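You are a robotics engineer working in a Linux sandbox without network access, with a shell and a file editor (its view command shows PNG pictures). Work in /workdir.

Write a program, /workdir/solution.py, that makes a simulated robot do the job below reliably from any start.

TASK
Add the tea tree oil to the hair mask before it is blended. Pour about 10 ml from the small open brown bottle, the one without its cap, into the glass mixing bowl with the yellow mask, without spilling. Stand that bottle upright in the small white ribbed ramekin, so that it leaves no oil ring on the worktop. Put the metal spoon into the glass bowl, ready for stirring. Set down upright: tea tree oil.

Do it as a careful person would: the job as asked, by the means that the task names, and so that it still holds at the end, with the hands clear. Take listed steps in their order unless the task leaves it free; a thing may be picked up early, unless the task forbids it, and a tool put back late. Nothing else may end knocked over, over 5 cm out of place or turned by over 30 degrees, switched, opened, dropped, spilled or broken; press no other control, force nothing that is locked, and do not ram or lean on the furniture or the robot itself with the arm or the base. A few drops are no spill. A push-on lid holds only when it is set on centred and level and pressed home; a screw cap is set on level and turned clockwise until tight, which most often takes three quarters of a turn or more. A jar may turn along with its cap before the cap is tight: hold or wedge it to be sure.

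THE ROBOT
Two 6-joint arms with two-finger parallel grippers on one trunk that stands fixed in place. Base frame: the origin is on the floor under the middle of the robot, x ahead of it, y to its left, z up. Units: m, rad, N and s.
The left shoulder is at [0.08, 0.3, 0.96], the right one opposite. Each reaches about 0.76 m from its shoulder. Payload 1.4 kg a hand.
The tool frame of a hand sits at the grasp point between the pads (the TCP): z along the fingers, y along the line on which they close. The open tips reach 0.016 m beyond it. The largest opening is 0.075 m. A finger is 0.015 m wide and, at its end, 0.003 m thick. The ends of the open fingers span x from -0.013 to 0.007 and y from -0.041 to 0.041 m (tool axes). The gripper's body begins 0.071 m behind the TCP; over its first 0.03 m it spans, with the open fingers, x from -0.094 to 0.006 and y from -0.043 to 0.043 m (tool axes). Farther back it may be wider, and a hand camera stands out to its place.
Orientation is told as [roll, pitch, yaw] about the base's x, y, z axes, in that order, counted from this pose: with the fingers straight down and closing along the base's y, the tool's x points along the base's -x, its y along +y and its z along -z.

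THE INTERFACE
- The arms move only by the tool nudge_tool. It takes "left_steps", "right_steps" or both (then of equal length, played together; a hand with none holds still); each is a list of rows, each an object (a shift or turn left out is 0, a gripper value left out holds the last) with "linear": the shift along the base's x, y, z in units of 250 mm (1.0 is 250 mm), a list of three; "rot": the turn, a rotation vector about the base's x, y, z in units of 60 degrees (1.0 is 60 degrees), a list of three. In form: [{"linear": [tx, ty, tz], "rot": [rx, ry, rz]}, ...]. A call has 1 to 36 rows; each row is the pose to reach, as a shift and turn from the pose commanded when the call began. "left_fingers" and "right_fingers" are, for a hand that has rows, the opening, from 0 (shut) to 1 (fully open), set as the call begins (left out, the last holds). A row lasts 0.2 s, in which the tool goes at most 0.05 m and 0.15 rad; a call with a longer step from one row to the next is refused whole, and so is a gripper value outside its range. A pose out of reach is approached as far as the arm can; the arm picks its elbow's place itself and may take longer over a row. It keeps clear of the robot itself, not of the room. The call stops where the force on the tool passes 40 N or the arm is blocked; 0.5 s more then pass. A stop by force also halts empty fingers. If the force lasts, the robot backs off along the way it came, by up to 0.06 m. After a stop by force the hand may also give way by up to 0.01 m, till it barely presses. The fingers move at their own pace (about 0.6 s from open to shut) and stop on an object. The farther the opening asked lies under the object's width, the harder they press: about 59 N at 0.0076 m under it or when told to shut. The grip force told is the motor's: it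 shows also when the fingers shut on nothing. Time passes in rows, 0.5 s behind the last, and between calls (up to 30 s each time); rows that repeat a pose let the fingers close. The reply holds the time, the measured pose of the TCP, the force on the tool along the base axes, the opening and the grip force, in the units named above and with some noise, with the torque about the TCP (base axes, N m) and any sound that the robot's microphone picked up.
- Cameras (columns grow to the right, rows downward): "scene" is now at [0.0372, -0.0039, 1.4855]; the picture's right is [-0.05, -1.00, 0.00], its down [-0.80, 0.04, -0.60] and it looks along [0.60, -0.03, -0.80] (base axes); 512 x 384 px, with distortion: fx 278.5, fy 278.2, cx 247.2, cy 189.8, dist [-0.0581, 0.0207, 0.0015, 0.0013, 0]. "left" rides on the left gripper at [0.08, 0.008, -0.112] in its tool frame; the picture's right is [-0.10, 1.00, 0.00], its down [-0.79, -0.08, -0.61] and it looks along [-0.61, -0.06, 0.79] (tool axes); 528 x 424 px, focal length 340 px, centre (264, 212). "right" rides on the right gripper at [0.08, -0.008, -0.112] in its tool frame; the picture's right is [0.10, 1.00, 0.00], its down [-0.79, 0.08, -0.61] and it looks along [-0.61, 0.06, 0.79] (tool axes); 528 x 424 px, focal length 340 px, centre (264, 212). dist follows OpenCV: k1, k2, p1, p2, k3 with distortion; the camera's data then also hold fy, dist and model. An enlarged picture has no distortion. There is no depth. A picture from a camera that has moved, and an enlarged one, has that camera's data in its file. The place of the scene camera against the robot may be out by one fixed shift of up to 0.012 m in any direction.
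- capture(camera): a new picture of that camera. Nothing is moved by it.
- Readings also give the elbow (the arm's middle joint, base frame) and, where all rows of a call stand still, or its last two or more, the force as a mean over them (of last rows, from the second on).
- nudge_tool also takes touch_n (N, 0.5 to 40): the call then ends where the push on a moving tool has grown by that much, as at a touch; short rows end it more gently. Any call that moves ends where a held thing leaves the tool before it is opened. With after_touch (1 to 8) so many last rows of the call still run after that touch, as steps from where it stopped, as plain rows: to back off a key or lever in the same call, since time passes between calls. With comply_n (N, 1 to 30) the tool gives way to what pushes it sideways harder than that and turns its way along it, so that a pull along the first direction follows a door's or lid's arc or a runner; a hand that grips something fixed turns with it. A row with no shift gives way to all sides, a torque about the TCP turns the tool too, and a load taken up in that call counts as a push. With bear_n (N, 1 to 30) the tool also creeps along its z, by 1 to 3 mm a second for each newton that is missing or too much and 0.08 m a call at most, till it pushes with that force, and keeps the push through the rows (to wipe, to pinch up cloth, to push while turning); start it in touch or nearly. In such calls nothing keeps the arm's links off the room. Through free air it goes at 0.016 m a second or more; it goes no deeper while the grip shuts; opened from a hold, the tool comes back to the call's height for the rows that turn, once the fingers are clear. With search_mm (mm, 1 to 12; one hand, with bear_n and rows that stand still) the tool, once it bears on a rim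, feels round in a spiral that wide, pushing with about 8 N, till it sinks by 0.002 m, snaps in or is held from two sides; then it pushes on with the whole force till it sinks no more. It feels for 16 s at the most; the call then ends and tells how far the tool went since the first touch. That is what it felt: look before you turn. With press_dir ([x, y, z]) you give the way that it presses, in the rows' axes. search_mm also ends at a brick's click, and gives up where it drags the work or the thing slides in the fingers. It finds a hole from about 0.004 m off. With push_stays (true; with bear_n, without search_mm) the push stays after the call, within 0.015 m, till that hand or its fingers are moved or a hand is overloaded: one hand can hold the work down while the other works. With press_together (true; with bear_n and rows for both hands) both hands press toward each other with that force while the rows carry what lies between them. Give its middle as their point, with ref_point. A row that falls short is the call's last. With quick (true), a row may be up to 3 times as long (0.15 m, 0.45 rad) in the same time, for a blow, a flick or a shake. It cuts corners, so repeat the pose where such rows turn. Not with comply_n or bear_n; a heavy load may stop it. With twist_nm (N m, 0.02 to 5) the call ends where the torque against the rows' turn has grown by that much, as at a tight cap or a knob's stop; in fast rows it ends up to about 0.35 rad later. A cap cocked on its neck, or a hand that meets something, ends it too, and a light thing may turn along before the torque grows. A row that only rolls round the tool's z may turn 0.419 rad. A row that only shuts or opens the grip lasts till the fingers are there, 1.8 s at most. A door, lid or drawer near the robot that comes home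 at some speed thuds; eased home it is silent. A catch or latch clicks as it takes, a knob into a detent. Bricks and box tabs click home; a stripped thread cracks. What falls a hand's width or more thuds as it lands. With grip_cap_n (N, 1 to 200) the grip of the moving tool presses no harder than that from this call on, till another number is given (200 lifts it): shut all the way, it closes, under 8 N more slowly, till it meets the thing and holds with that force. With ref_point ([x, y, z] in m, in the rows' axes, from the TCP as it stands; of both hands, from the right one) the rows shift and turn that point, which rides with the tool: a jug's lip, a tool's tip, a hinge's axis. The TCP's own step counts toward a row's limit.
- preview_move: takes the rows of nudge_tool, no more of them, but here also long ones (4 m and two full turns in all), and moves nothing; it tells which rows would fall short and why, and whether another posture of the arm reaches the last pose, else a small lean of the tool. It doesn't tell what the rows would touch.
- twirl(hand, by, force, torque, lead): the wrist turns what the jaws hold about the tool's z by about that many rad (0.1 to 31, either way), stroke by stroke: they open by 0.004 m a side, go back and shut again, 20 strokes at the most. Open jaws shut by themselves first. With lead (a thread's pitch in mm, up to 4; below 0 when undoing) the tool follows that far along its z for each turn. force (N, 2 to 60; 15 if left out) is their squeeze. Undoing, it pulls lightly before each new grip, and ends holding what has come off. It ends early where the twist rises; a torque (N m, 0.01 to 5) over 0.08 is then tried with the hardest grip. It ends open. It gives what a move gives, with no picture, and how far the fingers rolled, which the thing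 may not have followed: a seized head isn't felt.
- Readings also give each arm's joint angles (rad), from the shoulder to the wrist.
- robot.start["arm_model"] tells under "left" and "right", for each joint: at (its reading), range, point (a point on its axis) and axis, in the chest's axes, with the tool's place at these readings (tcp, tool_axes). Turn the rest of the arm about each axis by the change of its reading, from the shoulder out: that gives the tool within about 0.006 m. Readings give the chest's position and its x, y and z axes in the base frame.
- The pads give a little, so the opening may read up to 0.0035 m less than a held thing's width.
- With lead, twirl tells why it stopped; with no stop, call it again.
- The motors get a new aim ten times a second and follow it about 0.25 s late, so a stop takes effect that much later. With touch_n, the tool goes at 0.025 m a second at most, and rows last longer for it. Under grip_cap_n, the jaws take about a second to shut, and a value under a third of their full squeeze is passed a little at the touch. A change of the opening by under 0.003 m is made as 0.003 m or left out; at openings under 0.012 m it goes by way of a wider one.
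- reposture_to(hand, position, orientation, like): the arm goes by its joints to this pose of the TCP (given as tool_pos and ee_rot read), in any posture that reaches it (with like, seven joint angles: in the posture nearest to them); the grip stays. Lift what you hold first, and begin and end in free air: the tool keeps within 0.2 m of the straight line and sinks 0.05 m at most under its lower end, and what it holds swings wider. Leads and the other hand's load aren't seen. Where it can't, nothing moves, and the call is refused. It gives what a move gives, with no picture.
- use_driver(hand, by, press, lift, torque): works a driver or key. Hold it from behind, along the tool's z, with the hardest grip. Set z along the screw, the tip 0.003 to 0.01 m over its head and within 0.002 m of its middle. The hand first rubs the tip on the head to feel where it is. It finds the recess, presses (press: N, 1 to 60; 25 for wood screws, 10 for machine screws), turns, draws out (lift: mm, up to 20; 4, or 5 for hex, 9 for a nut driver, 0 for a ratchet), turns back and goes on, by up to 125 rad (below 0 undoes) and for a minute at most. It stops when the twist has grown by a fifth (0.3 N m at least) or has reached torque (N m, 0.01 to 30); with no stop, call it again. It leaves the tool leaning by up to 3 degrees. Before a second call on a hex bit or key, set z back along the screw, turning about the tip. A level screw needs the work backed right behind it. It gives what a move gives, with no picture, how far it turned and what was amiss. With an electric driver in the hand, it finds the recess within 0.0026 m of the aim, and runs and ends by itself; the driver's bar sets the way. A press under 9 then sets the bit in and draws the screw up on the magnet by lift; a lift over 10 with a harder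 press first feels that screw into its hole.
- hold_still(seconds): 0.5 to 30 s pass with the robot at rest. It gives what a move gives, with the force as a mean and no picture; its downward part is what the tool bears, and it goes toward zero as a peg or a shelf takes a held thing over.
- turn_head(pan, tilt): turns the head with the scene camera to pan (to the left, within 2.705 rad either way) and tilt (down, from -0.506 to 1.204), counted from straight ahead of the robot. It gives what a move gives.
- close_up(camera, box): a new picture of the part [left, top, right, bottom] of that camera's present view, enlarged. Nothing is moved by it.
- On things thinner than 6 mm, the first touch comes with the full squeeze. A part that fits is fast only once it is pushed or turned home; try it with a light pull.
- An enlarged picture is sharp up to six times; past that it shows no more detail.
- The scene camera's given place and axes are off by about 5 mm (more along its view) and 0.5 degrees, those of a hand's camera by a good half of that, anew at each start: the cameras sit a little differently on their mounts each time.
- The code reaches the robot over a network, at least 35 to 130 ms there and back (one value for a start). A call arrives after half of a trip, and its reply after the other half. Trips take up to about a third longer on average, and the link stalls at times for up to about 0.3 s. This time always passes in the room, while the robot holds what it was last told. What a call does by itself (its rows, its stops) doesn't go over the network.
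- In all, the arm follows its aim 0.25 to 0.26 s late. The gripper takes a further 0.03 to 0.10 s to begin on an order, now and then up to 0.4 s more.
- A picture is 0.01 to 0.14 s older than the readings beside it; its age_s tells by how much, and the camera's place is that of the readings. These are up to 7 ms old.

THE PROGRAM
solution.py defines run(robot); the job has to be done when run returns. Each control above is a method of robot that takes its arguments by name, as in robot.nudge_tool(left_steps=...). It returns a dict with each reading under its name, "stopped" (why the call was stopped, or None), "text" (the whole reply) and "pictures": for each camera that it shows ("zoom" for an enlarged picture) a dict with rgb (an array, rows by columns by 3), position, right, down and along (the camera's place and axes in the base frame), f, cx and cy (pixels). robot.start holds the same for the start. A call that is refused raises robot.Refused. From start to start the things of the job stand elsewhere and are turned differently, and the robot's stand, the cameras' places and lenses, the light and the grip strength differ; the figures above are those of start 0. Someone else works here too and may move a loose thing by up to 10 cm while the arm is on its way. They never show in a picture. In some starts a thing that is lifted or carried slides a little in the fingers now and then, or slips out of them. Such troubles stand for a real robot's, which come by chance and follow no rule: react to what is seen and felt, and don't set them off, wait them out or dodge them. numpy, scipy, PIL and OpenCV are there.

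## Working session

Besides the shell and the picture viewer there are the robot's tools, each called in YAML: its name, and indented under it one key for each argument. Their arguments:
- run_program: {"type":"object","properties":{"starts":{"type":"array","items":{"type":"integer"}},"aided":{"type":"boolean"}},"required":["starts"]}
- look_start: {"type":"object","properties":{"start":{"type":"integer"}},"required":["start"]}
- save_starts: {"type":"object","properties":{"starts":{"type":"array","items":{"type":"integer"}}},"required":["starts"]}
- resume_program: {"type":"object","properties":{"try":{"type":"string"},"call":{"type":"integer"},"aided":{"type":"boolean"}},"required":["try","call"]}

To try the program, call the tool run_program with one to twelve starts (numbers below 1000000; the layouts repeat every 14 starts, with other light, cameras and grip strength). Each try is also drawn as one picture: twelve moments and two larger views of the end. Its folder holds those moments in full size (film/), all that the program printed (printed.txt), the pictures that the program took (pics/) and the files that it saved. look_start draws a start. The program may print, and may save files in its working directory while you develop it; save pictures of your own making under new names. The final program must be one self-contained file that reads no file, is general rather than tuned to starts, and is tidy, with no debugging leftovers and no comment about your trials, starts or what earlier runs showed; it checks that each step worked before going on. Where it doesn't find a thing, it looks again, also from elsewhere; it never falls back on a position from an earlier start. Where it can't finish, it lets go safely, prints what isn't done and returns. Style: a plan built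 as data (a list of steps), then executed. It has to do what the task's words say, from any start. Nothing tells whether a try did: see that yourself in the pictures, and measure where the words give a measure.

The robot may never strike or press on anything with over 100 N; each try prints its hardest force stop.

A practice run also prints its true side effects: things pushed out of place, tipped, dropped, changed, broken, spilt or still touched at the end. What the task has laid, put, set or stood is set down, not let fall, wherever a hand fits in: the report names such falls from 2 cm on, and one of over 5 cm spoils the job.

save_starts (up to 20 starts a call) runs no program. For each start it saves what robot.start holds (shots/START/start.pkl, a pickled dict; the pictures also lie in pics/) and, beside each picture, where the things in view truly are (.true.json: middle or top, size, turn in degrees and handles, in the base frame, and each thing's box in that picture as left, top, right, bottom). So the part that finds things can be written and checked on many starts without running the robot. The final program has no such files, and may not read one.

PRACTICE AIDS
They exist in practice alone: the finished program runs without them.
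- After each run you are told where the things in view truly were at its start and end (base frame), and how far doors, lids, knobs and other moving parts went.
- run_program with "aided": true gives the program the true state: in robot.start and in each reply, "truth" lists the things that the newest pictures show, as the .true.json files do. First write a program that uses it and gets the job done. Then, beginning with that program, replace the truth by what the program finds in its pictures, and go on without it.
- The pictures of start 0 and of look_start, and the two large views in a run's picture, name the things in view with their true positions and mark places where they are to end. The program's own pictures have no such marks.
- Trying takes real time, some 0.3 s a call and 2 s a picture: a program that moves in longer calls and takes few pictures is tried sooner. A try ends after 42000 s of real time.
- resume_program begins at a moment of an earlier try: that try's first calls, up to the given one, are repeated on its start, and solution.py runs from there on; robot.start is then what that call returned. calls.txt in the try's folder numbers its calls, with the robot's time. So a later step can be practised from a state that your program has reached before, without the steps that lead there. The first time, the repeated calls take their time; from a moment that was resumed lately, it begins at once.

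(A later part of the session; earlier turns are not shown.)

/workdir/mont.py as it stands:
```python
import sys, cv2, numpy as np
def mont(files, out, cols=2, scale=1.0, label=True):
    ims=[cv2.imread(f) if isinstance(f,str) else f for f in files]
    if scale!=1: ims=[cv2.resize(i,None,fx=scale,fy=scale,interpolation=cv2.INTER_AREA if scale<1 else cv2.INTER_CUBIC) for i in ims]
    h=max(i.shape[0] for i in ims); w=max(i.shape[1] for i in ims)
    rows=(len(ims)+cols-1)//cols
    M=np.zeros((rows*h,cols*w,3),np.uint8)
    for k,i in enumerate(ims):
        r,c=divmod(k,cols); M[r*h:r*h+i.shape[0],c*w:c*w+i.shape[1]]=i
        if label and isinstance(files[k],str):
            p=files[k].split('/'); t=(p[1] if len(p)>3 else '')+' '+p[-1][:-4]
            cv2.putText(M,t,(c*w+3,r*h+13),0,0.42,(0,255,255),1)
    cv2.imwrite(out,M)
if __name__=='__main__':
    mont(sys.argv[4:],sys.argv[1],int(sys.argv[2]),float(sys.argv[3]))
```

View /workdir/tmp/a.png

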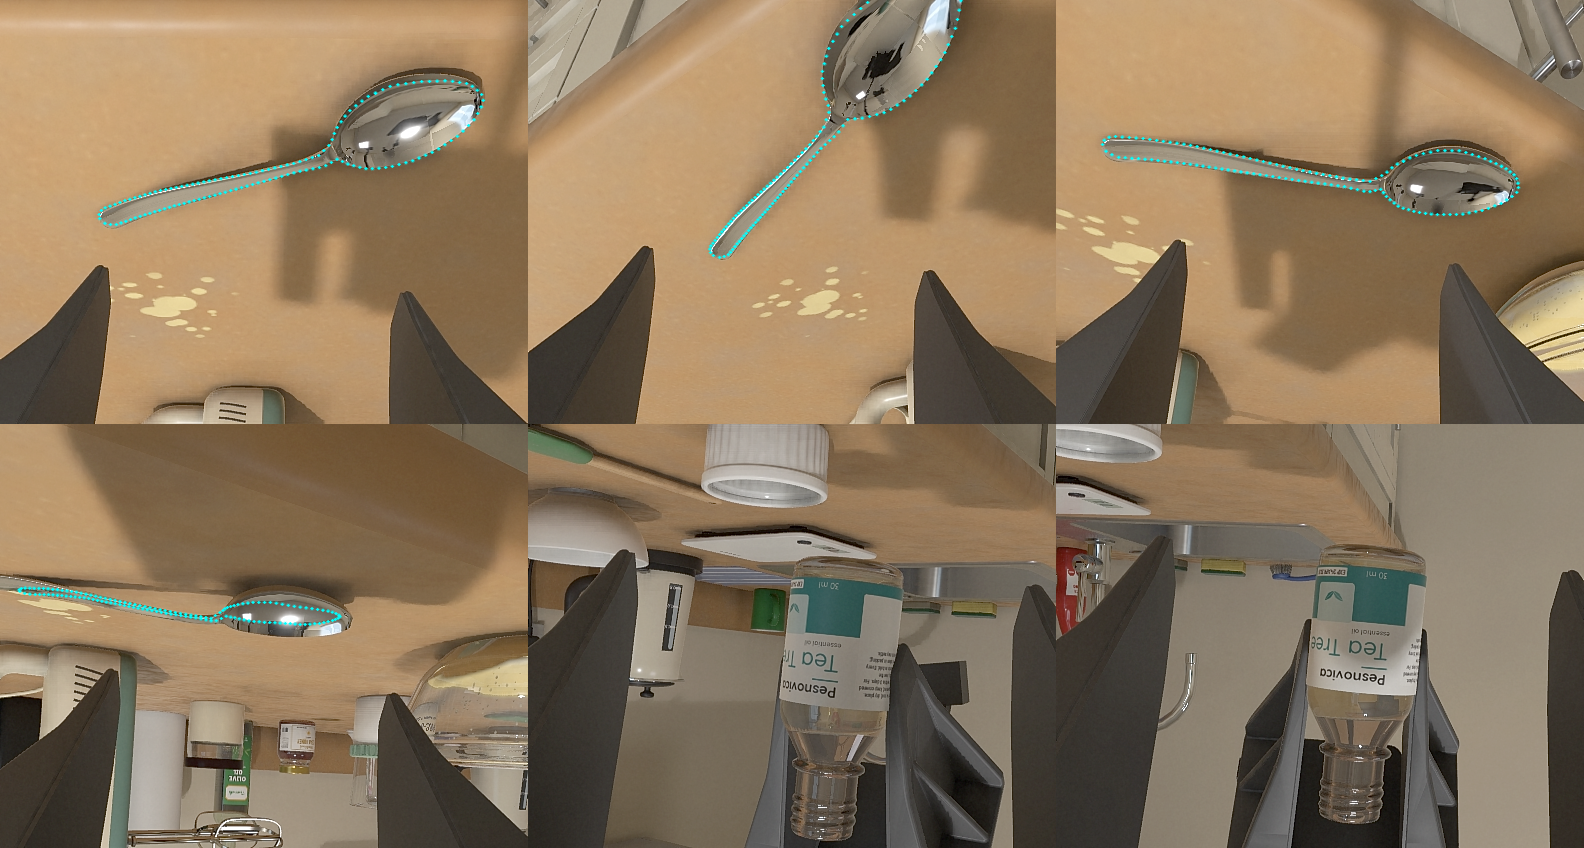

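```bash
cd /workdir; ls; ls src dev runs; cat src/a_core.py src/b_vision.py
```

```text
dev
mont.py
pics
runs
shots
solution.py
src
start0
tmp
dev:
__pycache__
base.py
data.py
exp1.py
exp2.py
lib.py
motion.py
t1.py
t10.py
t11.py
t12.py
t13.py
t2.py
t3.py
t4.py
t5.py
t6.py
t7.py
t8.py
t9.py
u1.py
u10.py
u11.py
u12.py
u13.py
u2.py
u3.py
u4.py
u5.py
u6.py
u7.py
u8.py
u9.py
vision.py

runs:
002_start1
003_start0
004_start0
005_start0
006_start0
006_start1
006_start10
006_start11
006_start2
006_start3
006_start4
006_start5
006_start6
006_start7
006_start8
006_start9
007_start0
008_start0
009_start4
009_start5
009_start8
009_start9
010_start4
010_start5
010_start8
010_start9

src:
a_core.py
b_vision.py
c_arm.py
"""Pours about 10 ml of tea tree oil into the hair mask, stands the bottle in the ramekin
and lays the spoon in the bowl.

Things are found by fitting their outlines to pictures: first in the scene camera, then, at every
approach, in the camera of the hand that works on them. Poses are 4x4 matrices in the base frame.
"""
import itertools

import cv2
import numpy as np
from scipy import ndimage, optimize, spatial
from scipy.spatial.transform import Rotation

PI = np.pi
DEG = PI / 180
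X, Y, UP = np.eye(3)
WORKTOP = 0.90


# ---------------------------------------------------------------- geometry

def unit(v):
    return np.asarray(v, float) / np.linalg.norm(v)


def shift(v):
    pose = np.eye(4)
    pose[:3, 3] = v
    return pose


def turn(v):
    pose = np.eye(4)
    pose[:3, :3] = cv2.Rodrigues(np.asarray(v, float))[0]
    return pose


def frame(origin, axes):
    pose = shift(origin)
    pose[:3, :3] = Rotation.from_matrix(np.transpose(axes)).as_matrix()
    return pose


def about(point, v):
    """A turn by the rotation vector v about a point."""
    return shift(point) @ turn(v) @ shift(-point)


inv = np.linalg.inv


def place(pose, points):
    return np.asarray(points) @ pose[:3, :3].T + pose[:3, 3]


def difference(to, start):
    """Shift and rotation vector that lead from one pose to another."""
    return to[:3, 3] - start[:3, 3], Rotation.from_matrix(to[:3, :3] @ start[:3, :3].T).as_rotvec()


def blend(start, to, share):
    move, rot = difference(to, start)
    return shift(move * share) @ about(start[:3, 3], rot * share) @ start


def heading_of(v):
    return np.arctan2(v[1], v[0])


def tilt_of(pose):
    return np.arccos(np.clip(pose[2, 2], -1, 1))


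def hand_pose(point, heading, lean):
    """The tool at a point, its fingers leaning from straight down toward a heading."""
    return shift(point) @ turn(UP * heading) @ turn(-Y * lean) @ np.diag([-1.0, 1, -1, 1])


# ---------------------------------------------------------------- pictures and outlines

class Picture:
    """An undistorted picture with its camera pose."""

    def __init__(self, data, correction=np.eye(4)):
        self.rgb = np.asarray(data['rgb'])
        self.pose = correction @ frame(data['position'], [data['right'], data['down'], data['along']])
        self.f = float(data['f'])
        self.centre = np.array([data['cx'], data['cy']], float) - 0.5
        self.size = np.array(self.rgb.shape[1::-1])
        self.fields = {}

    @property
    def eye(self):
        return self.pose[:3, 3]

    def depth(self, points):
        return (points - self.eye) @ self.pose[:3, 2]

    def project(self, points):
        d = (points - self.eye) @ self.pose[:3, :3]
        return self.centre + self.f * d[..., :2] / np.maximum(d[..., 2:], 1e-3)

    def ray(self, pixel):
        return self.pose[:3, :3] @ np.r_[(pixel - self.centre) / self.f, 1]

    def shows(self, points):
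        pixels = self.project(points)
        return ((pixels >= 0) & (pixels <= self.size - 1)).all(-1)

    def colours(self, points):
        u, v = np.moveaxis(self.project(points), -1, 0)
        return np.stack([ndimage.map_coordinates(self.rgb[..., k], [v, u], float, 1, 'nearest') for k in range(3)], -1)

    def edges(self, blur):
        """Edge directions as doubled-angle vectors, of a length near 1 on any clear edge."""
        if blur not in self.fields:
            image = cv2.GaussianBlur(np.log(self.rgb.astype(np.float32) + 20), (0, 0), 1.0)
            gx, gy = cv2.Sobel(image, -1, 1, 0) / 8, cv2.Sobel(image, -1, 0, 1) / 8
            xx, yy, xy = (gx * gx).sum(2), (gy * gy).sum(2), (gx * gy).sum(2)
            grain = max(6 * np.median(xx + yy), 0.02 ** 2)
            field = np.dstack([xx - yy, 2 * xy]) / (xx + yy + grain)[..., None]
            field *= np.minimum((xx + yy) / grain / 30, 1)[..., None] ** 0.12
            self.fields[blur] = cv2.GaussianBlur(field, (0, 0), blur) if blur > 1 else field
        return self.fields[blur]

    def marks(self, outline):
        """Pixels of an outline, and its weighted normals there as doubled-angle vectors."""
        points, tangents, weights = outline
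        pixels = self.project(points)
        t = self.project(points + 1e-4 * tangents) - pixels
        t /= np.linalg.norm(t, axis=1, keepdims=True) + 1e-12
        normals = np.stack([t[:, 1] ** 2 - t[:, 0] ** 2, -2 * t[:, 0] * t[:, 1]], 1)
        return pixels, normals * (weights / weights.sum())[:, None]

    def score(self, outline, blur=1.0):
        """About the share of an outline that lies on edges."""
        pixels, normals = self.marks(outline)
        field = self.edges(blur)
        return sum(ndimage.map_coordinates(field[..., k], pixels.T[::-1], order=1) @ normals[:, k] for k in (0, 1))

    def slide(self, outline, reach):
        """The best score of an outline that is shifted by up to `reach` pixels, and that shift."""
        pixels, normals = self.marks(outline)
        field, r = self.edges(2.0), int(reach)
        total = np.zeros((2 * r + 1, 2 * r + 1), np.float32)
        for (u, v), normal in zip(np.round(pixels).astype(int).tolist(), normals.astype(np.float32)):
            u0, u1 = max(u - r, 0), min(u + r + 1, self.size[0])
            v0, v1 = max(v - r, 0), min(v + r + 1, self.size[1])
            if u0 < u1 and v0 < v1:
                total[v0 - v + r:v1 - v + r, u0 - u + r:u1 - u + r] += field[v0:v1, u0:u1] @ normal
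        row, column = np.unravel_index(total.argmax(), total.shape)
        return float(total[row, column]), np.array([column - r, row - r], float)


class Round:
    """A round thing with its origin in its foot. The side is a list of (height, radius); a ring is
    (height, radius, first angle, last angle, weight), with the angle 0 facing the eye."""

    def __init__(self, name, side, rings, spacing):
        self.name = name
        heights, radii = np.transpose(side)
        run = np.r_[0, np.cumsum(np.hypot(np.diff(heights), np.diff(radii)))]
        at = np.arange(spacing / 2, run[-1], spacing)
        (z0, self.z, z1), (r0, self.r, r1) = (np.interp(at + [[-5e-4], [0], [5e-4]], run, v) for v in (heights, radii))
        self.slope = (r1 - r0) / np.maximum(z1 - z0, 1e-5)
        self.rings = np.array([(z, r, angle, weight) for z, r, first, last, weight in rings
                               for angle in np.linspace(first, last, max(3, int(r * (last - first) / spacing)))])
        self.height = self.rings[:, 0].max()
        self.middle = UP * self.height / 2
        self.extent = max(self.rings[:, 1].max(), self.height / 2)
        shell = np.r_[np.c_[self.z, self.r][::2], np.unique(self.rings[:, :2], axis=0)]
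        self.surface = np.array([(r * np.cos(a), r * np.sin(a), z) for z, r in shell
                                 for a in np.arange(0, 2 * PI, 0.006 / r)])

    def outline(self, pose, eye):
        foot, axis = pose[:3, 3], pose[:3, 2]
        high = (eye - foot) @ axis
        front = eye - foot - high * axis
        across = unit(np.cross(axis, front))
        facing = (self.r + self.slope * (high - self.z)) / np.linalg.norm(front)
        grazing = np.arccos(np.clip(facing, -1, 1))
        z, r, angle, weight = self.rings.T
        out = np.r_[grazing, -grazing, angle][:, None]
        out = np.cos(out) * unit(front) + np.sin(out) * across
        sides = 2 * len(self.z)
        points = foot + np.r_[self.z, self.z, z][:, None] * axis + np.r_[self.r, self.r, r][:, None] * out
        tangents = np.r_[axis + out[:sides] * np.tile(self.slope, 2)[:, None], np.cross(axis, out[sides:])]
        return points, tangents, np.r_[np.tile(np.abs(facing) < 1, 2), weight]

    def turn_axes(self, pose, eye):
        """The two axes about which it can lean: the first shows as a roll in the picture."""
        across = unit(np.cross(pose[:3, 2], eye - pose[:3, 3]))
        return np.array([np.cross(across, pose[:3, 2]), across])


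class Spoon:
    """A spoon with its origin on the worktop under its middle and x toward its head. Its edge is a
    list of (x, half width, height)."""

    def __init__(self, edge, spacing):
        self.name = 'spoon'
        edge = np.array(edge)
        ring = np.r_[edge, edge[::-1] * [1, -1, 1]]
        run = np.r_[0, np.cumsum(np.linalg.norm(np.diff(ring, axis=0), axis=1))]
        at = np.arange(spacing / 2, run[-1], spacing)
        before, self.surface, after = (np.transpose([np.interp(at + d, run, v) for v in ring.T]) for d in (-2e-3, 0, 2e-3))
        self.tangents = (after - before) / 4e-3
        self.weights = 1 + 2 * np.abs(self.tangents[:, 1])
        self.edge, self.middle, self.extent = edge, UP * 0.01, 0.09

    def spine(self, x):
        return np.array([x, 0, np.interp(x, self.edge[:, 0], self.edge[:, 2])])

    def outline(self, pose, eye):
        return place(pose, self.surface), self.tangents @ pose[:3, :3].T, self.weights

    def turn_axes(self, pose, eye):
        """The axes of its heading and of its pitch."""
        return np.array([pose[:3, 2], pose[:3, 1]])


BOTTLE = Round('bottle',
               [(0.003, 0.016), (0.006, 0.0162), (0.043, 0.0162), (0.047, 0.0151), (0.051, 0.0127), (0.058, 0.0096),
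                (0.060, 0.0107), (0.0622, 0.0091), (0.068, 0.0091), (0.070, 0.0094), (0.079, 0.0092)],
               [(0.0798, 0.0085, -PI, PI, 0.7), (0.0004, 0.0143, -1.3, 1.3, 1.0), (0.0598, 0.0107, -1.4, 1.4, 0.5),
                (0.0408, 0.0164, -1.3, 1.3, 0.8), (0.0059, 0.0164, -1.3, 1.3, 0.6)], 0.002)
BOWL = Round('bowl', [(0.03, 0.063), (0.05, 0.0745), (0.068, 0.0805)],
             [(0.074, 0.0842, -PI, PI, 1.0), (0.074, 0.0807, -PI, PI, 1.0)], 0.006)
RAMEKIN = Round('ramekin', [(0.003, 0.0416), (0.038, 0.0436)],
                [(0.0445, 0.045, 1.2, 2 * PI - 1.2, 1.0), (0.0455, 0.0405, -PI, PI, 0.6),
                 (0.001, 0.0406, -1.3, 1.3, 1.0)], 0.004)


def slide_fit(picture, model, pose, reach):
    """Score and pose after the best shift across the view by up to `reach`."""
    middle = place(pose, model.middle)
    depth = picture.depth(middle)
    score, pixels = picture.slide(model.outline(pose, picture.eye), min(reach * picture.f / max(depth, 0.02), 150))
    return score, shift(picture.eye + picture.ray(picture.project(middle) + pixels) * depth - middle) @ pose


def ranked(results):
    return sorted(results, key=lambda result: -result[0])


def polish_fit(picture, model, pose, free_turns):
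    """The nearby pose whose outline lies best on the edges, with its score."""
    for blur in (2.0, 1.0):
        middle = place(pose, model.middle)
        view = unit(middle - picture.eye)
        across = unit(np.cross(view, picture.pose[:3, 1]))
        pixel = picture.depth(middle) / picture.f
        moves = pixel * np.array([across, np.cross(view, across), view * picture.depth(middle) / model.extent])
        turns = (pixel / model.extent * model.turn_axes(pose, picture.eye) * [[1], [2]])[:free_turns]

        def moved(x):
            return shift(x[:3] @ moves) @ about(middle, x[3:] @ turns) @ pose

        start = np.zeros(3 + free_turns)
        best = optimize.minimize(lambda x: -picture.score(model.outline(moved(x), picture.eye), blur), start,
                                 method='Nelder-Mead', options=dict(
                                     initial_simplex=np.vstack([start, np.eye(len(start)) * blur]), xatol=0.05, fatol=1e-3))
        pose = moved(best.x)
    return -best.fun, pose


def fit(picture, model, guess, reach, scales=(1.0,), rolls=(0.0,), pitches=(0.0,), free_turns=2):
    """Score and pose of a thing near the guess; `scales` are tried on its distance from the eye."""
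    middle = place(guess, model.middle)
    axes = model.turn_axes(guess, picture.eye)
    guesses = [shift((middle - picture.eye) * (scale - 1)) @ about(middle, [roll, pitch] @ axes) @ guess
               for scale, roll, pitch in itertools.product(scales, rolls, pitches)]
    rough = ranked(slide_fit(picture, model, pose, reach) for pose in guesses)
    return ranked(polish_fit(picture, model, pose, free_turns) for _, pose in rough[:3])[0]
```

```bash
cd /workdir; cat src/c_arm.py; cat dev/lib.py
```

```text
# ---------------------------------------------------------------- the robot

class Trouble(Exception):
    """A step did not work; `again` names the step to go back to, if there is one."""

    def __init__(self, reason, again=None):
        super().__init__(reason)
        self.again = again


class Link:
    """The robot with its latest readings."""

    def __init__(self, robot):
        self.robot, self.state = robot, dict(robot.start)

    def call(self, control, **arguments):
        reply = getattr(self.robot, control)(**arguments)
        self.state.update(reply)
        return reply

    def close_up(self, camera, view, point, half_width):
        """An enlarged picture round a point; `view` is what that camera now sees in full."""
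        half = np.clip(half_width * view.f / max(view.depth(point), 0.02) / view.size[0], 1 / 12, 1 / 2) * view.size
        middle = np.clip(view.project(point), half, view.size - half)
        box = np.round(np.r_[middle - half, middle + half]).astype(int).tolist()
        return self.call('close_up', camera=camera, box=box)['pictures']['zoom']


class Arm:
    """One arm. Its joints truly stand a little off their readings; these offsets are learnt from
    how upright and how high the things on the worktop appear in the hand's camera."""

    JOINTS = [0, 1, 3, 4, 5, 6]

    def __init__(self, link, side):
        self.link, self.side = link, side
        model, chest = link.state['arm_model'][side], np.array(link.state['chest position'])
        self.zero, self.limits, points, axes = (np.array(model[key])[self.JOINTS] for key in ('at', 'range', 'point', 'axis'))
        self.points, self.axes = points + chest, axes / np.linalg.norm(axes, axis=1, keepdims=True)
        self.tool = frame(model['tcp'] + chest, model['tool_axes'])
        self.offsets, self.doubt, self.learnt_at = np.zeros(6), np.eye(6) * (2 * DEG) ** 2, self.zero
        self.view = Picture(link.state['pictures'][side])
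        self.mount = inv(self.read_pose()) @ self.view.pose

    def chain(self, joints):
        """The tool's pose, and a point on each joint's axis with its direction."""
        pose, points, axes = np.eye(4), [], []
        for point, axis, angle in zip(self.points, self.axes, joints - self.zero):
            points.append(pose[:3, :3] @ point + pose[:3, 3])
            axes.append(pose[:3, :3] @ axis)
            step = turn(axis * angle)
            step[:3, 3] = point - step[:3, :3] @ point
            pose = pose @ step
        return pose @ self.tool, np.array(points), np.array(axes)

    def pose_at(self, joints):
        return self.chain(joints)[0]

    def solve(self, target, joints):
        """Joints near the given ones that put the tool at the target, or None."""
        for _ in range(30):
            pose, points, axes = self.chain(joints)
            error = np.r_[target[:3, 3] - pose[:3, 3], 0.2 * cv2.Rodrigues(target[:3, :3] @ pose[:3, :3].T)[0].ravel()]
            if np.abs(error).max() < 5e-5:
                return joints
            jacobian = np.c_[np.cross(axes, pose[:3, 3] - points), 0.2 * axes]
            step = np.linalg.solve(jacobian @ jacobian.T + 1e-5 * np.eye(6), jacobian @ error)
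            joints = joints + step * min(1.0, 0.4 / np.abs(step).max())
        return None

    def margin(self, joints):
        """How far the joints stay from the ends of their ranges."""
        if joints is None:
            return -1.0
        read = joints - self.offsets
        return min((read - self.limits[:, 0]).min(), (self.limits[:, 1] - read).min())

    def reach(self, target, near=None, margin=0.08):
        joints = self.solve(target, self.zero if near is None else near)
        return joints if self.margin(joints) >= margin else None

    def reading(self, name):
        return self.link.state[f'{self.side}_{name}']

    def read_pose(self):
        axes = Rotation.from_euler('xyz', self.reading('ee_rot')).as_matrix()
        return frame(self.reading('tool_pos'), axes.T) @ hand_pose(np.zeros(3), 0, 0)

    def joints(self):
        read = np.array(self.reading('joint angles'))[self.JOINTS]
        finer = self.solve(self.read_pose(), read)
        return (read if finer is None or np.abs(finer - read).max() > 0.02 else finer) + self.offsets

    def pose(self):
        return self.pose_at(self.joints())

    def learn(self, model, pose, errors):
        """Corrects the offsets by a thing seen standing on the worktop; gives its corrected pose."""
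        joints = self.joints()
        before, points, axes = self.chain(joints)
        middle = place(pose, model.middle)
        leans = model.turn_axes(pose, place(before, self.mount[:3, 3]))
        miss = np.r_[WORKTOP + model.middle[2] - middle[2], leans @ np.cross(pose[:3, 2], UP)]
        effect = np.vstack([np.cross(axes, middle - points)[:, 2], leans @ axes.T])
        self.doubt += np.eye(6) * (0.5 * DEG) ** 2 * np.linalg.norm(joints - self.learnt_at)
        gain = self.doubt @ effect.T @ inv(effect @ self.doubt @ effect.T + np.diag(np.square(errors)))
        self.offsets = self.offsets + gain @ miss
        self.doubt -= gain @ effect @ self.doubt
        self.learnt_at = self.joints()
        return self.pose() @ inv(before) @ pose

    def look(self, point=None, half_width=None):
        """A picture of the hand's camera, enlarged round a point if one is given."""
        self.view.pose = self.pose() @ self.mount
        if point is None:
            data = self.link.call('capture', camera=self.side)['pictures'][self.side]
        else:
            data = self.link.close_up(self.side, self.view, point, half_width)
        return Picture(data, self.pose() @ inv(self.read_pose()))

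    def play(self, path, pace=1.0, **options):
        """Moves through a list of joint angles, starting and stopping softly; gives the stop, if any."""
        path = np.array([self.joints(), *path])
        poses = [self.pose_at(joints - self.offsets) for joints in path]
        lengths = [max(np.linalg.norm(move) / 0.03, np.linalg.norm(rot) / 0.09)
                   for move, rot in map(difference, poses[1:], poses)]
        run = np.r_[0, np.cumsum(lengths)]
        count = int(1.5 * run[-1] / pace) + 2
        at = run[-1] * (1 - np.cos(np.linspace(0, PI, count + 1))) / 2
        poses = [self.pose_at(joints - self.offsets) for joints in np.transpose([np.interp(at, run, q) for q in path.T])]
        for first in range(0, count, 36):
            rows = [{'linear': (move / 0.25).tolist(), 'rot': (rot / (60 * DEG)).tolist()}
                    for move, rot in (difference(pose, poses[first]) for pose in poses[first + 1:first + 37])]
            stopped = self.link.call('nudge_tool', **{f'{self.side}_steps': rows}, **options)['stopped']
            if stopped:
                return stopped
        return None

    def follow(self, path, pace=1.0):
        stopped = self.play(path, pace)
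        if stopped:
            raise Trouble(f'the {self.side} arm was stopped: {stopped}')

    def swing(self, goal, start=None):
        """A path on which all joints move evenly."""
        start = self.joints() if start is None else start
        return list(np.linspace(start, goal, int(np.abs(goal - start).max() / 0.08) + 2)[1:])

    def trace(self, poses, start=None, margin=0.02):
        """Joint angles along straight lines through the poses, or None where they are out of reach."""
        path = [self.joints() if start is None else start]
        for goal in poses:
            begin = self.pose_at(path[-1])
            move, rot = difference(goal, begin)
            for share in np.linspace(0, 1, int(max(np.linalg.norm(move) / 0.02, np.linalg.norm(rot) / 0.1)) + 2)[1:]:
                path.append(self.reach(blend(begin, goal, share), path[-1], margin))
                if path[-1] is None:
                    return None
        return path[1:]

    def move(self, *poses, pace=1.0, within=None):
        """Moves along straight lines; with `within`, makes up for the sag till it is that near."""
        for _ in range(4):
            path = self.trace(poses)
            if path is None:
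                raise Trouble(f'a pose is out of reach of the {self.side} arm')
            self.follow(path, pace)
            poses = poses[-1:]
            move, rot = difference(poses[0], self.pose())
            if within is None or max(np.linalg.norm(move), 0.15 * np.linalg.norm(rot)) < within:
                return

    def fingers(self, opening, force=200):
        """Opens or shuts the fingers to a width; gives the width at which they stop."""
        self.link.call('nudge_tool', grip_cap_n=force,
                       **{f'{self.side}_steps': [{}] * 8, f'{self.side}_fingers': opening / 0.075})
        return self.reading('opening')


import sys, pickle, glob, os, time
sys.path.insert(0,'/workdir')
from mont import mont
src=''.join(open(f).read() for f in sorted(glob.glob('/workdir/src/*.py')))
exec(compile(src,'src','exec'))
np.set_printoptions(precision=3,suppress=True,linewidth=170)
class FakeRobot:
    def __init__(s,start): s.start=pickle.load(open('/workdir/shots/%d/start.pkl'%start,'rb'))
def arms(start=0):
    link=Link(FakeRobot(start)); return Arm(link,'left'),Arm(link,'right')
def show(p,gam=0.7,s=1):
    rgb=p.rgb if hasattr(p,'rgb') else p['rgb'] if isinstance(p,dict) else p
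    im=np.ascontiguousarray((255*(np.asarray(rgb)[:,:,::-1]/255.)**gam).astype(np.uint8))
    return im if s==1 else cv2.resize(im,None,fx=s,fy=s,interpolation=cv2.INTER_CUBIC)
def dots(im,pic,pts,s=1,col=(255,255,0),r=16):
    for u,v in pic.project(pts):
        if abs(u)<1e4 and abs(v)<1e4: cv2.circle(im,(int(((u+.5)*s-.5)*16),int(((v+.5)*s-.5)*16)),r,col,-1,cv2.LINE_AA,4)
    return im
def draw(pic,model,pose,im=None,s=1,col=(255,255,0)):
    if im is None: im=show(pic,s=s)
    o=model.outline(pose,pic.eye)
    return dots(im,pic,o[0][o[2]>0],s,col)
def load(f):
    import json
    p=json.load(open(f[:-4]+'.json'))
    p={k:(np.array(v) if isinstance(v,list) else v) for k,v in p.items()}
    p['rgb']=cv2.imread(f)[:,:,::-1].copy()
    return p
def pics(run): return [(os.path.basename(f)[:-4],load(f)) for f in sorted(glob.glob(run+'/pics/*.png')) if not os.path.basename(f).startswith('000')]
BOWLS=[(0.528,-0.124),(0.557,-0.041),(0.617,-0.039),(0.488,-0.12),(0.517,-0.169),(0.441,-0.11),(0.456,-0.069),(0.478,-0.09),(0.468,-0.088),(0.562,-0.128),(0.489,-0.028),(0.448,-0.114),(0.419,-0.19),(0.583,-0.055)]
```

```bash
cd /workdir; cat dev/exp2.py; cat dev/u11.py dev/u12.py; cat solution.py
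```

```text
import sys, pickle
src=''.join(open('/workdir/src/'+f).read() for f in ('a_core.py','b_vision.py','c_arm.py'))
exec(compile(src,'src','exec'))
np.set_printoptions(precision=1,suppress=True,linewidth=170)
NAMES={'bottle':'tea tree oil bottle','bowl':'glass mixing bowl','ramekin':'ramekin','spoon':'spoon'}
LOG=[]
import builtins
DBG=open('dbg.txt','w')
def print(*a): builtins.print(*a,file=DBG,flush=True)
class RLink(Link):
    T={}
    def call(self,c,**k):
        r=super().call(c,**k)
        if 'reach' in r['text']: print('!!',[l for l in r['text'].split('\n') if 'reach' in l])
        if 'truth' in r: self.T.update({t['name']:t for t in r['truth']})
        LOG.append((c,k,r))
        return r
def dump(): pickle.dump(LOG,open('log.pkl','wb'))

def park(arm):
    s=1 if arm.side=='left' else -1
    p=arm.pose()
    if p[2,3]<0.98: arm.move(shift(UP*(0.99-p[2,3]))@p)
    arm.follow(arm.swing(arm.reach(hand_pose([0.26,s*0.6,1.13],s*0.98,0.7))))

ERR={'bottle':(0.002,0.5*DEG,2.5*DEG),'bowl':(0.004,1.5*DEG,3*DEG),'ramekin':(0.002,1*DEG,1*DEG)}
def sight(arm,model,guess,reach,wide,tag=''):
    pic=arm.look() if wide or model is BOWL else arm.look(place(guess,model.middle),model.extent*2.2)
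    if wide: s,pose=fit(pic,model,guess,reach,(0.88,0.94,1,1.06,1.12),(-4*DEG,0,4*DEG),(-5*DEG,0,5*DEG))
    else: s,pose=fit(pic,model,guess,reach,(0.96,1,1.04))
    t=arm.link.T[NAMES[model.name]]
    leans=model.turn_axes(pose,pic.eye)
    pre=np.r_[(place(pose,model.middle)[2]-0.9-model.middle[2])*1000,leans@np.cross(pose[:3,2],UP)/DEG]
    if s>0.35: pose=arm.learn(model,pose,ERR[model.name])
    m=place(pose,model.middle)
    print(tag,model.name,'%.2f'%s,'innov',pre,'xyz err',(m-t['centre'])*1000,'off',arm.offsets/DEG)
    return shift(m-model.middle)

def hover(arm,point,hd,back,up,lean):
    for l in np.arange(lean,1.3,0.05):
        q=arm.reach(hand_pose(point-back*np.array([np.cos(hd),np.sin(hd),0])+UP*up,hd,l))
        if q is not None: return q

def viewpoint(arm,point,dist,hd,row=-0.33):
    for l in np.arange(0.3,1.3,0.05):
        T=hand_pose(np.zeros(3),hd,l)
        q=arm.reach(shift(point-place(T@arm.mount,dist*unit([0,row,1])))@T,margin=0.15)
        if q is not None: return q
def run(robot):
  try:
    link=RLink(robot); link.T.update({t['name']:t for t in robot.start['truth']})
    L,R=Arm(link,'left'),Arm(link,'right')
    park(L); park(R)
    link.call('turn_head',pan=0.0,tilt=0.88)
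    scene=Picture(link.call('capture',camera='scene')['pictures']['scene'])
    W={n:shift(np.r_[link.T[NAMES[n]]['centre'][:2],0.9]) for n in ('bottle','bowl','ramekin')}
    rad=lambda p: heading_of(p-L.points[0])
    c=W['ramekin'][:3,3]
    L.follow(L.swing(viewpoint(L,c+UP*0.03,0.24,rad(c))))
    W['ramekin']=sight(L,RAMEKIN,W['ramekin'],0.04,True)
    c=W['bowl'][:3,3]
    L.follow(L.swing(viewpoint(L,c+UP*0.06,0.29,rad(c))))
    W['bowl']=sight(L,BOWL,W['bowl'],0.04,True)
    b=W['bottle'][:3,3]; hb=rad(b)
    obs=[(np.array(link.T[n]['centre'][:2]),r) for n,r in (('glass mixing bowl',.085),('ramekin',.045),('lid',.012)) if n in link.T]
    best=None
    for dh in np.radians(np.arange(-40,41,5)):
        d=np.array([np.cos(hb+dh),np.sin(hb+dh)]); n=np.array([-d[1],d[0]])
        pts=[b[:2]-d*s for s in (0.15,0.17,0.2)]+[b[:2]-d*0.08+n*s for s in (-.04,.04)]
        sc=min(min(np.linalg.norm(x-o)-r for x in pts for o,r in obs),0.04)-0.01*abs(dh)
        if best is None or sc>best[0]: best=(sc,hb+dh)
    hd=best[1]; d=np.array([np.cos(hd),np.sin(hd),0]); TH=55*DEG
    L.follow(L.swing(hover(L,b,hd,0.08,0.15,0.7)))
    L.fingers(0.064)
    W['bottle']=sight(L,BOTTLE,W['bottle'],0.04,True)
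    grasp=lambda: hand_pose(W['bottle'][:3,3]-0.011*d+UP*0.034,hd,TH)
    L.move(shift(-0.04*d+UP*0.035)@grasp(),pace=0.7)
    W['bottle']=sight(L,BOTTLE,W['bottle'],0.015,False)
    L.move(grasp(),pace=0.4,within=0.002)
    W['bottle']=sight(L,BOTTLE,W['bottle'],0.01,False)
    L.move(grasp(),pace=0.4,within=0.002)
    print('at grasp',(place(inv(grasp()),L.pose()[:3,3]))*1000, difference(L.pose(),grasp())[1]/DEG)
    held0=inv(L.pose())@W['bottle']
    print('opening',L.fingers(0,40))
    L.move(shift(UP*0.02)@L.pose(),pace=0.3)
    L.move(shift(UP*0.11-0.03*d)@L.pose(),pace=0.7)
    def inhand(held,tag):
        g=L.pose()@held
        pic=L.look(place(g,BOTTLE.middle),0.065)
        s,p=fit(pic,BOTTLE,g,0.006,(1,),(-3*DEG,0,3*DEG))
        h=inv(L.pose())@p
        t=link.T[NAMES['bottle']]
        print(tag,'%.2f'%s,'mid',place(h,BOTTLE.middle)*1000,'lean %.1f roll %.1f'%(np.arctan2(-h[0,2],-h[2,2])/DEG,np.arcsin(h[1,2])/DEG),'tilt %.1f/%.1f true %d'%(tilt_of(p)/DEG,tilt_of(g)/DEG,t['tilt']),'err',(place(p,BOTTLE.middle)-t['centre'])*1000)
        LOG.append(('mark',tag,dict(held=held,off=L.offsets.copy())))
        return h
    print('lean0 %.1f roll0 %.1f'%(np.arctan2(-held0[0,2],-held0[2,2])/DEG,np.arcsin(held0[1,2])/DEG))
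    held=inhand(held0,'held')
    lean=np.arctan2(-held0[0,2],-held0[2,2])
    held=shift(place(held,BOTTLE.middle))@inv(hand_pose(np.zeros(3),0,lean))@shift(-BOTTLE.middle)
    w=W['bowl'][:3,3]; hw=rad(w)
    def pp(az,psi,tilt,mouth): return shift(mouth)@turn(UP*az)@turn(Y*tilt)@turn(UP*psi)@shift(-UP*0.08)@inv(held)
    mouth=w+UP*0.125-0.012*np.array([np.cos(hw),np.sin(hw),0])
    cands=[]
    for ps in (50,56,62,70):
        for a in range(70,131,10):
            az=hw-SIDE*a*DEG; psi=SIDE*ps*DEG
            m=min(L.margin(L.reach(pp(az,psi,t*DEG,mouth+UP*0.01*(t<60)))) for t in (58,75,88))
            cands.append((min(m,0.3)-ps/300,a,ps))
    _,a,ps=max(cands); az=hw-SIDE*a*DEG; psi=SIDE*ps*DEG
    print('pour',a,ps)
    P=np.array([0.38,0,1.03])
    def gauge(tag):
        L.follow(L.swing(L.reach(shift(P)@turn(UP*-100*DEG)@inv(held))),0.7)
        link.call('hold_still',seconds=1)
        inhand(held,tag)
        for hr in (57,80,98):
            T=hand_pose(np.zeros(3),hr*DEG,60*DEG)
            T=shift(P+UP*0.035-0.23*np.array([np.cos(hr*DEG),np.sin(hr*DEG),0])-place(T,R.mount[:3,3]))@T
            R.follow(R.swing(R.reach(T,margin=0.02)))
            R.look(P+UP*0.04,0.08)
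        park(R)
    gauge('g0')
    for t in (78,82):
        path=L.swing(L.reach(pp(az,psi,58*DEG,mouth+UP*0.01),margin=0.02))
        print('path tilt max %.0f minz %.3f'%(max(tilt_of(L.pose_at(q)@held) for q in path)/DEG,min(L.pose_at(q)[2,3] for q in path)))
        L.follow(path,0.7)
        L.look()
        L.move(*[pp(az,psi,x*DEG,mouth) for x in np.linspace(58,t,5)[1:]],pace=0.5)
        L.look(place(L.pose()@held,UP*0.075),0.045)
        link.call('hold_still',seconds=3)
        inhand(held,'t%d'%t)
        L.move(*[pp(az,psi,x*DEG,mouth+UP*0.01*(x<60)) for x in np.linspace(t,58,4)[1:]],pace=0.7)
        link.call('hold_still',seconds=1.5)
        gauge('g%d'%t)
  finally: dump()
SIDE=1
from lib import *
def gauges(run,start):
    log=pickle.load(open(run+'/log.pkl','rb'))
    L,R=arms(start)
    out=[];last=None;tag=None
    for c,k,r in log:
        if c=='mark':
            tag=k; held=r['held']; L.offsets=r['off']
            if k[0]=='g':
                pic=Picture(last,L.pose()@inv(L.read_pose()))
                s,p=fit(pic,BOTTLE,L.pose()@held,0.006,(0.96,0.98,1,1.02,1.04),(-2*DEG,0,2*DEG),free_turns=1)
                out.append((k,'L',pic,p,s))
            continue
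        L.link.state.update(r)
        if c=='close_up':
            last=r['pictures']['zoom']
            if k['camera']=='right':
                pic=Picture(last)
                s,p=fit(pic,BOTTLE,L.pose()@held,0.03,np.arange(0.88,1.13,0.02),np.arange(-6,7,2)*DEG,free_turns=1)
                out.append((tag,'R',pic,p,s))
    return out
def front(pic,p):
    e=place(inv(p),pic.eye); f=unit([e[0],e[1],0]); a=np.cross(UP,f)
    z=np.arange(0.015,0.057,0.00025); r=np.interp(z,BOTTLE.z,BOTTLE.r)
    u=np.linspace(-0.9,0.9,110)
    P=z[:,None,None]*UP+r[:,None,None]*(u[:,None]*a+np.sqrt(1-u*u)[:,None]*f)
    return pic.colours(place(p,P))
if __name__=='__main__':
    G={}
    for s in (9,4,5,8):
        t=time.time()
        g=gauges('runs/010_start%d'%s,s); G[s]=[(t,c,front(pic,p),sc) for t,c,pic,p,sc in g]
        print(s,['%.2f'%x[4] for x in g],time.time()-t)
    pickle.dump(G,open('tmp/G.pkl','wb'))
    ims=[]
    for s,g in G.items():
        for k in (0,1):
          for v in range(4):
            for t in range(3):
                F=g[4*t+v][2][::-1]
                l=np.log(cv2.GaussianBlur(F,(0,0),1.5)+5); c=2*l[...,1]-l[...,0]-l[...,2]
                ims.append(show(F,0.6) if k==0 else cv2.applyColorMap(np.clip((c+0.15)/0.6*255,0,255).astype(np.uint8),cv2.COLORMAP_JET))
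    mont([np.pad(i,((1,1),(1,1),(0,0))) for i in ims],'tmp/a.png',12)
from lib import *
G=pickle.load(open('tmp/G.pkl','rb'))
z=np.arange(0.015,0.057,0.00025)
def evidence(F):
    r,g,b=np.moveaxis(np.log(ndimage.uniform_filter(F,(3,9,1))+5),-1,0)
    green,blue=2*g-r-b,b-r
    green-=np.median(green[z>0.052]); blue-=np.median(blue[z>0.052])
    oil=np.where(blue<0.3,np.clip(green/0.06-1,-1,1),-1)
    body=np.cumsum(oil*(z<0.041)[:,None],0)
    body=ndimage.uniform_filter1d(body,9,1)
    return (np.maximum(body,0).sum(1)+np.cumsum(oil.sum(1)*(z>=0.041)))*0.25*0.26
def level(L):
    i=L.argmax(); far=np.abs(z-z[i])>0.003
    return z[i]*1000,L[i]-L[far].max()
for s,g in G.items():
    for t in range(3):
        E=[evidence(g[4*t+v][2]) for v in range(4)]
        print(s,g[4*t][0],'  '.join('%.1f %4.1f'%level(e) for e in E),' | %.1f %4.1f'%level(E[0]+E[1]+E[3]))
exec(open('/workdir/dev/exp2.py').read())
```

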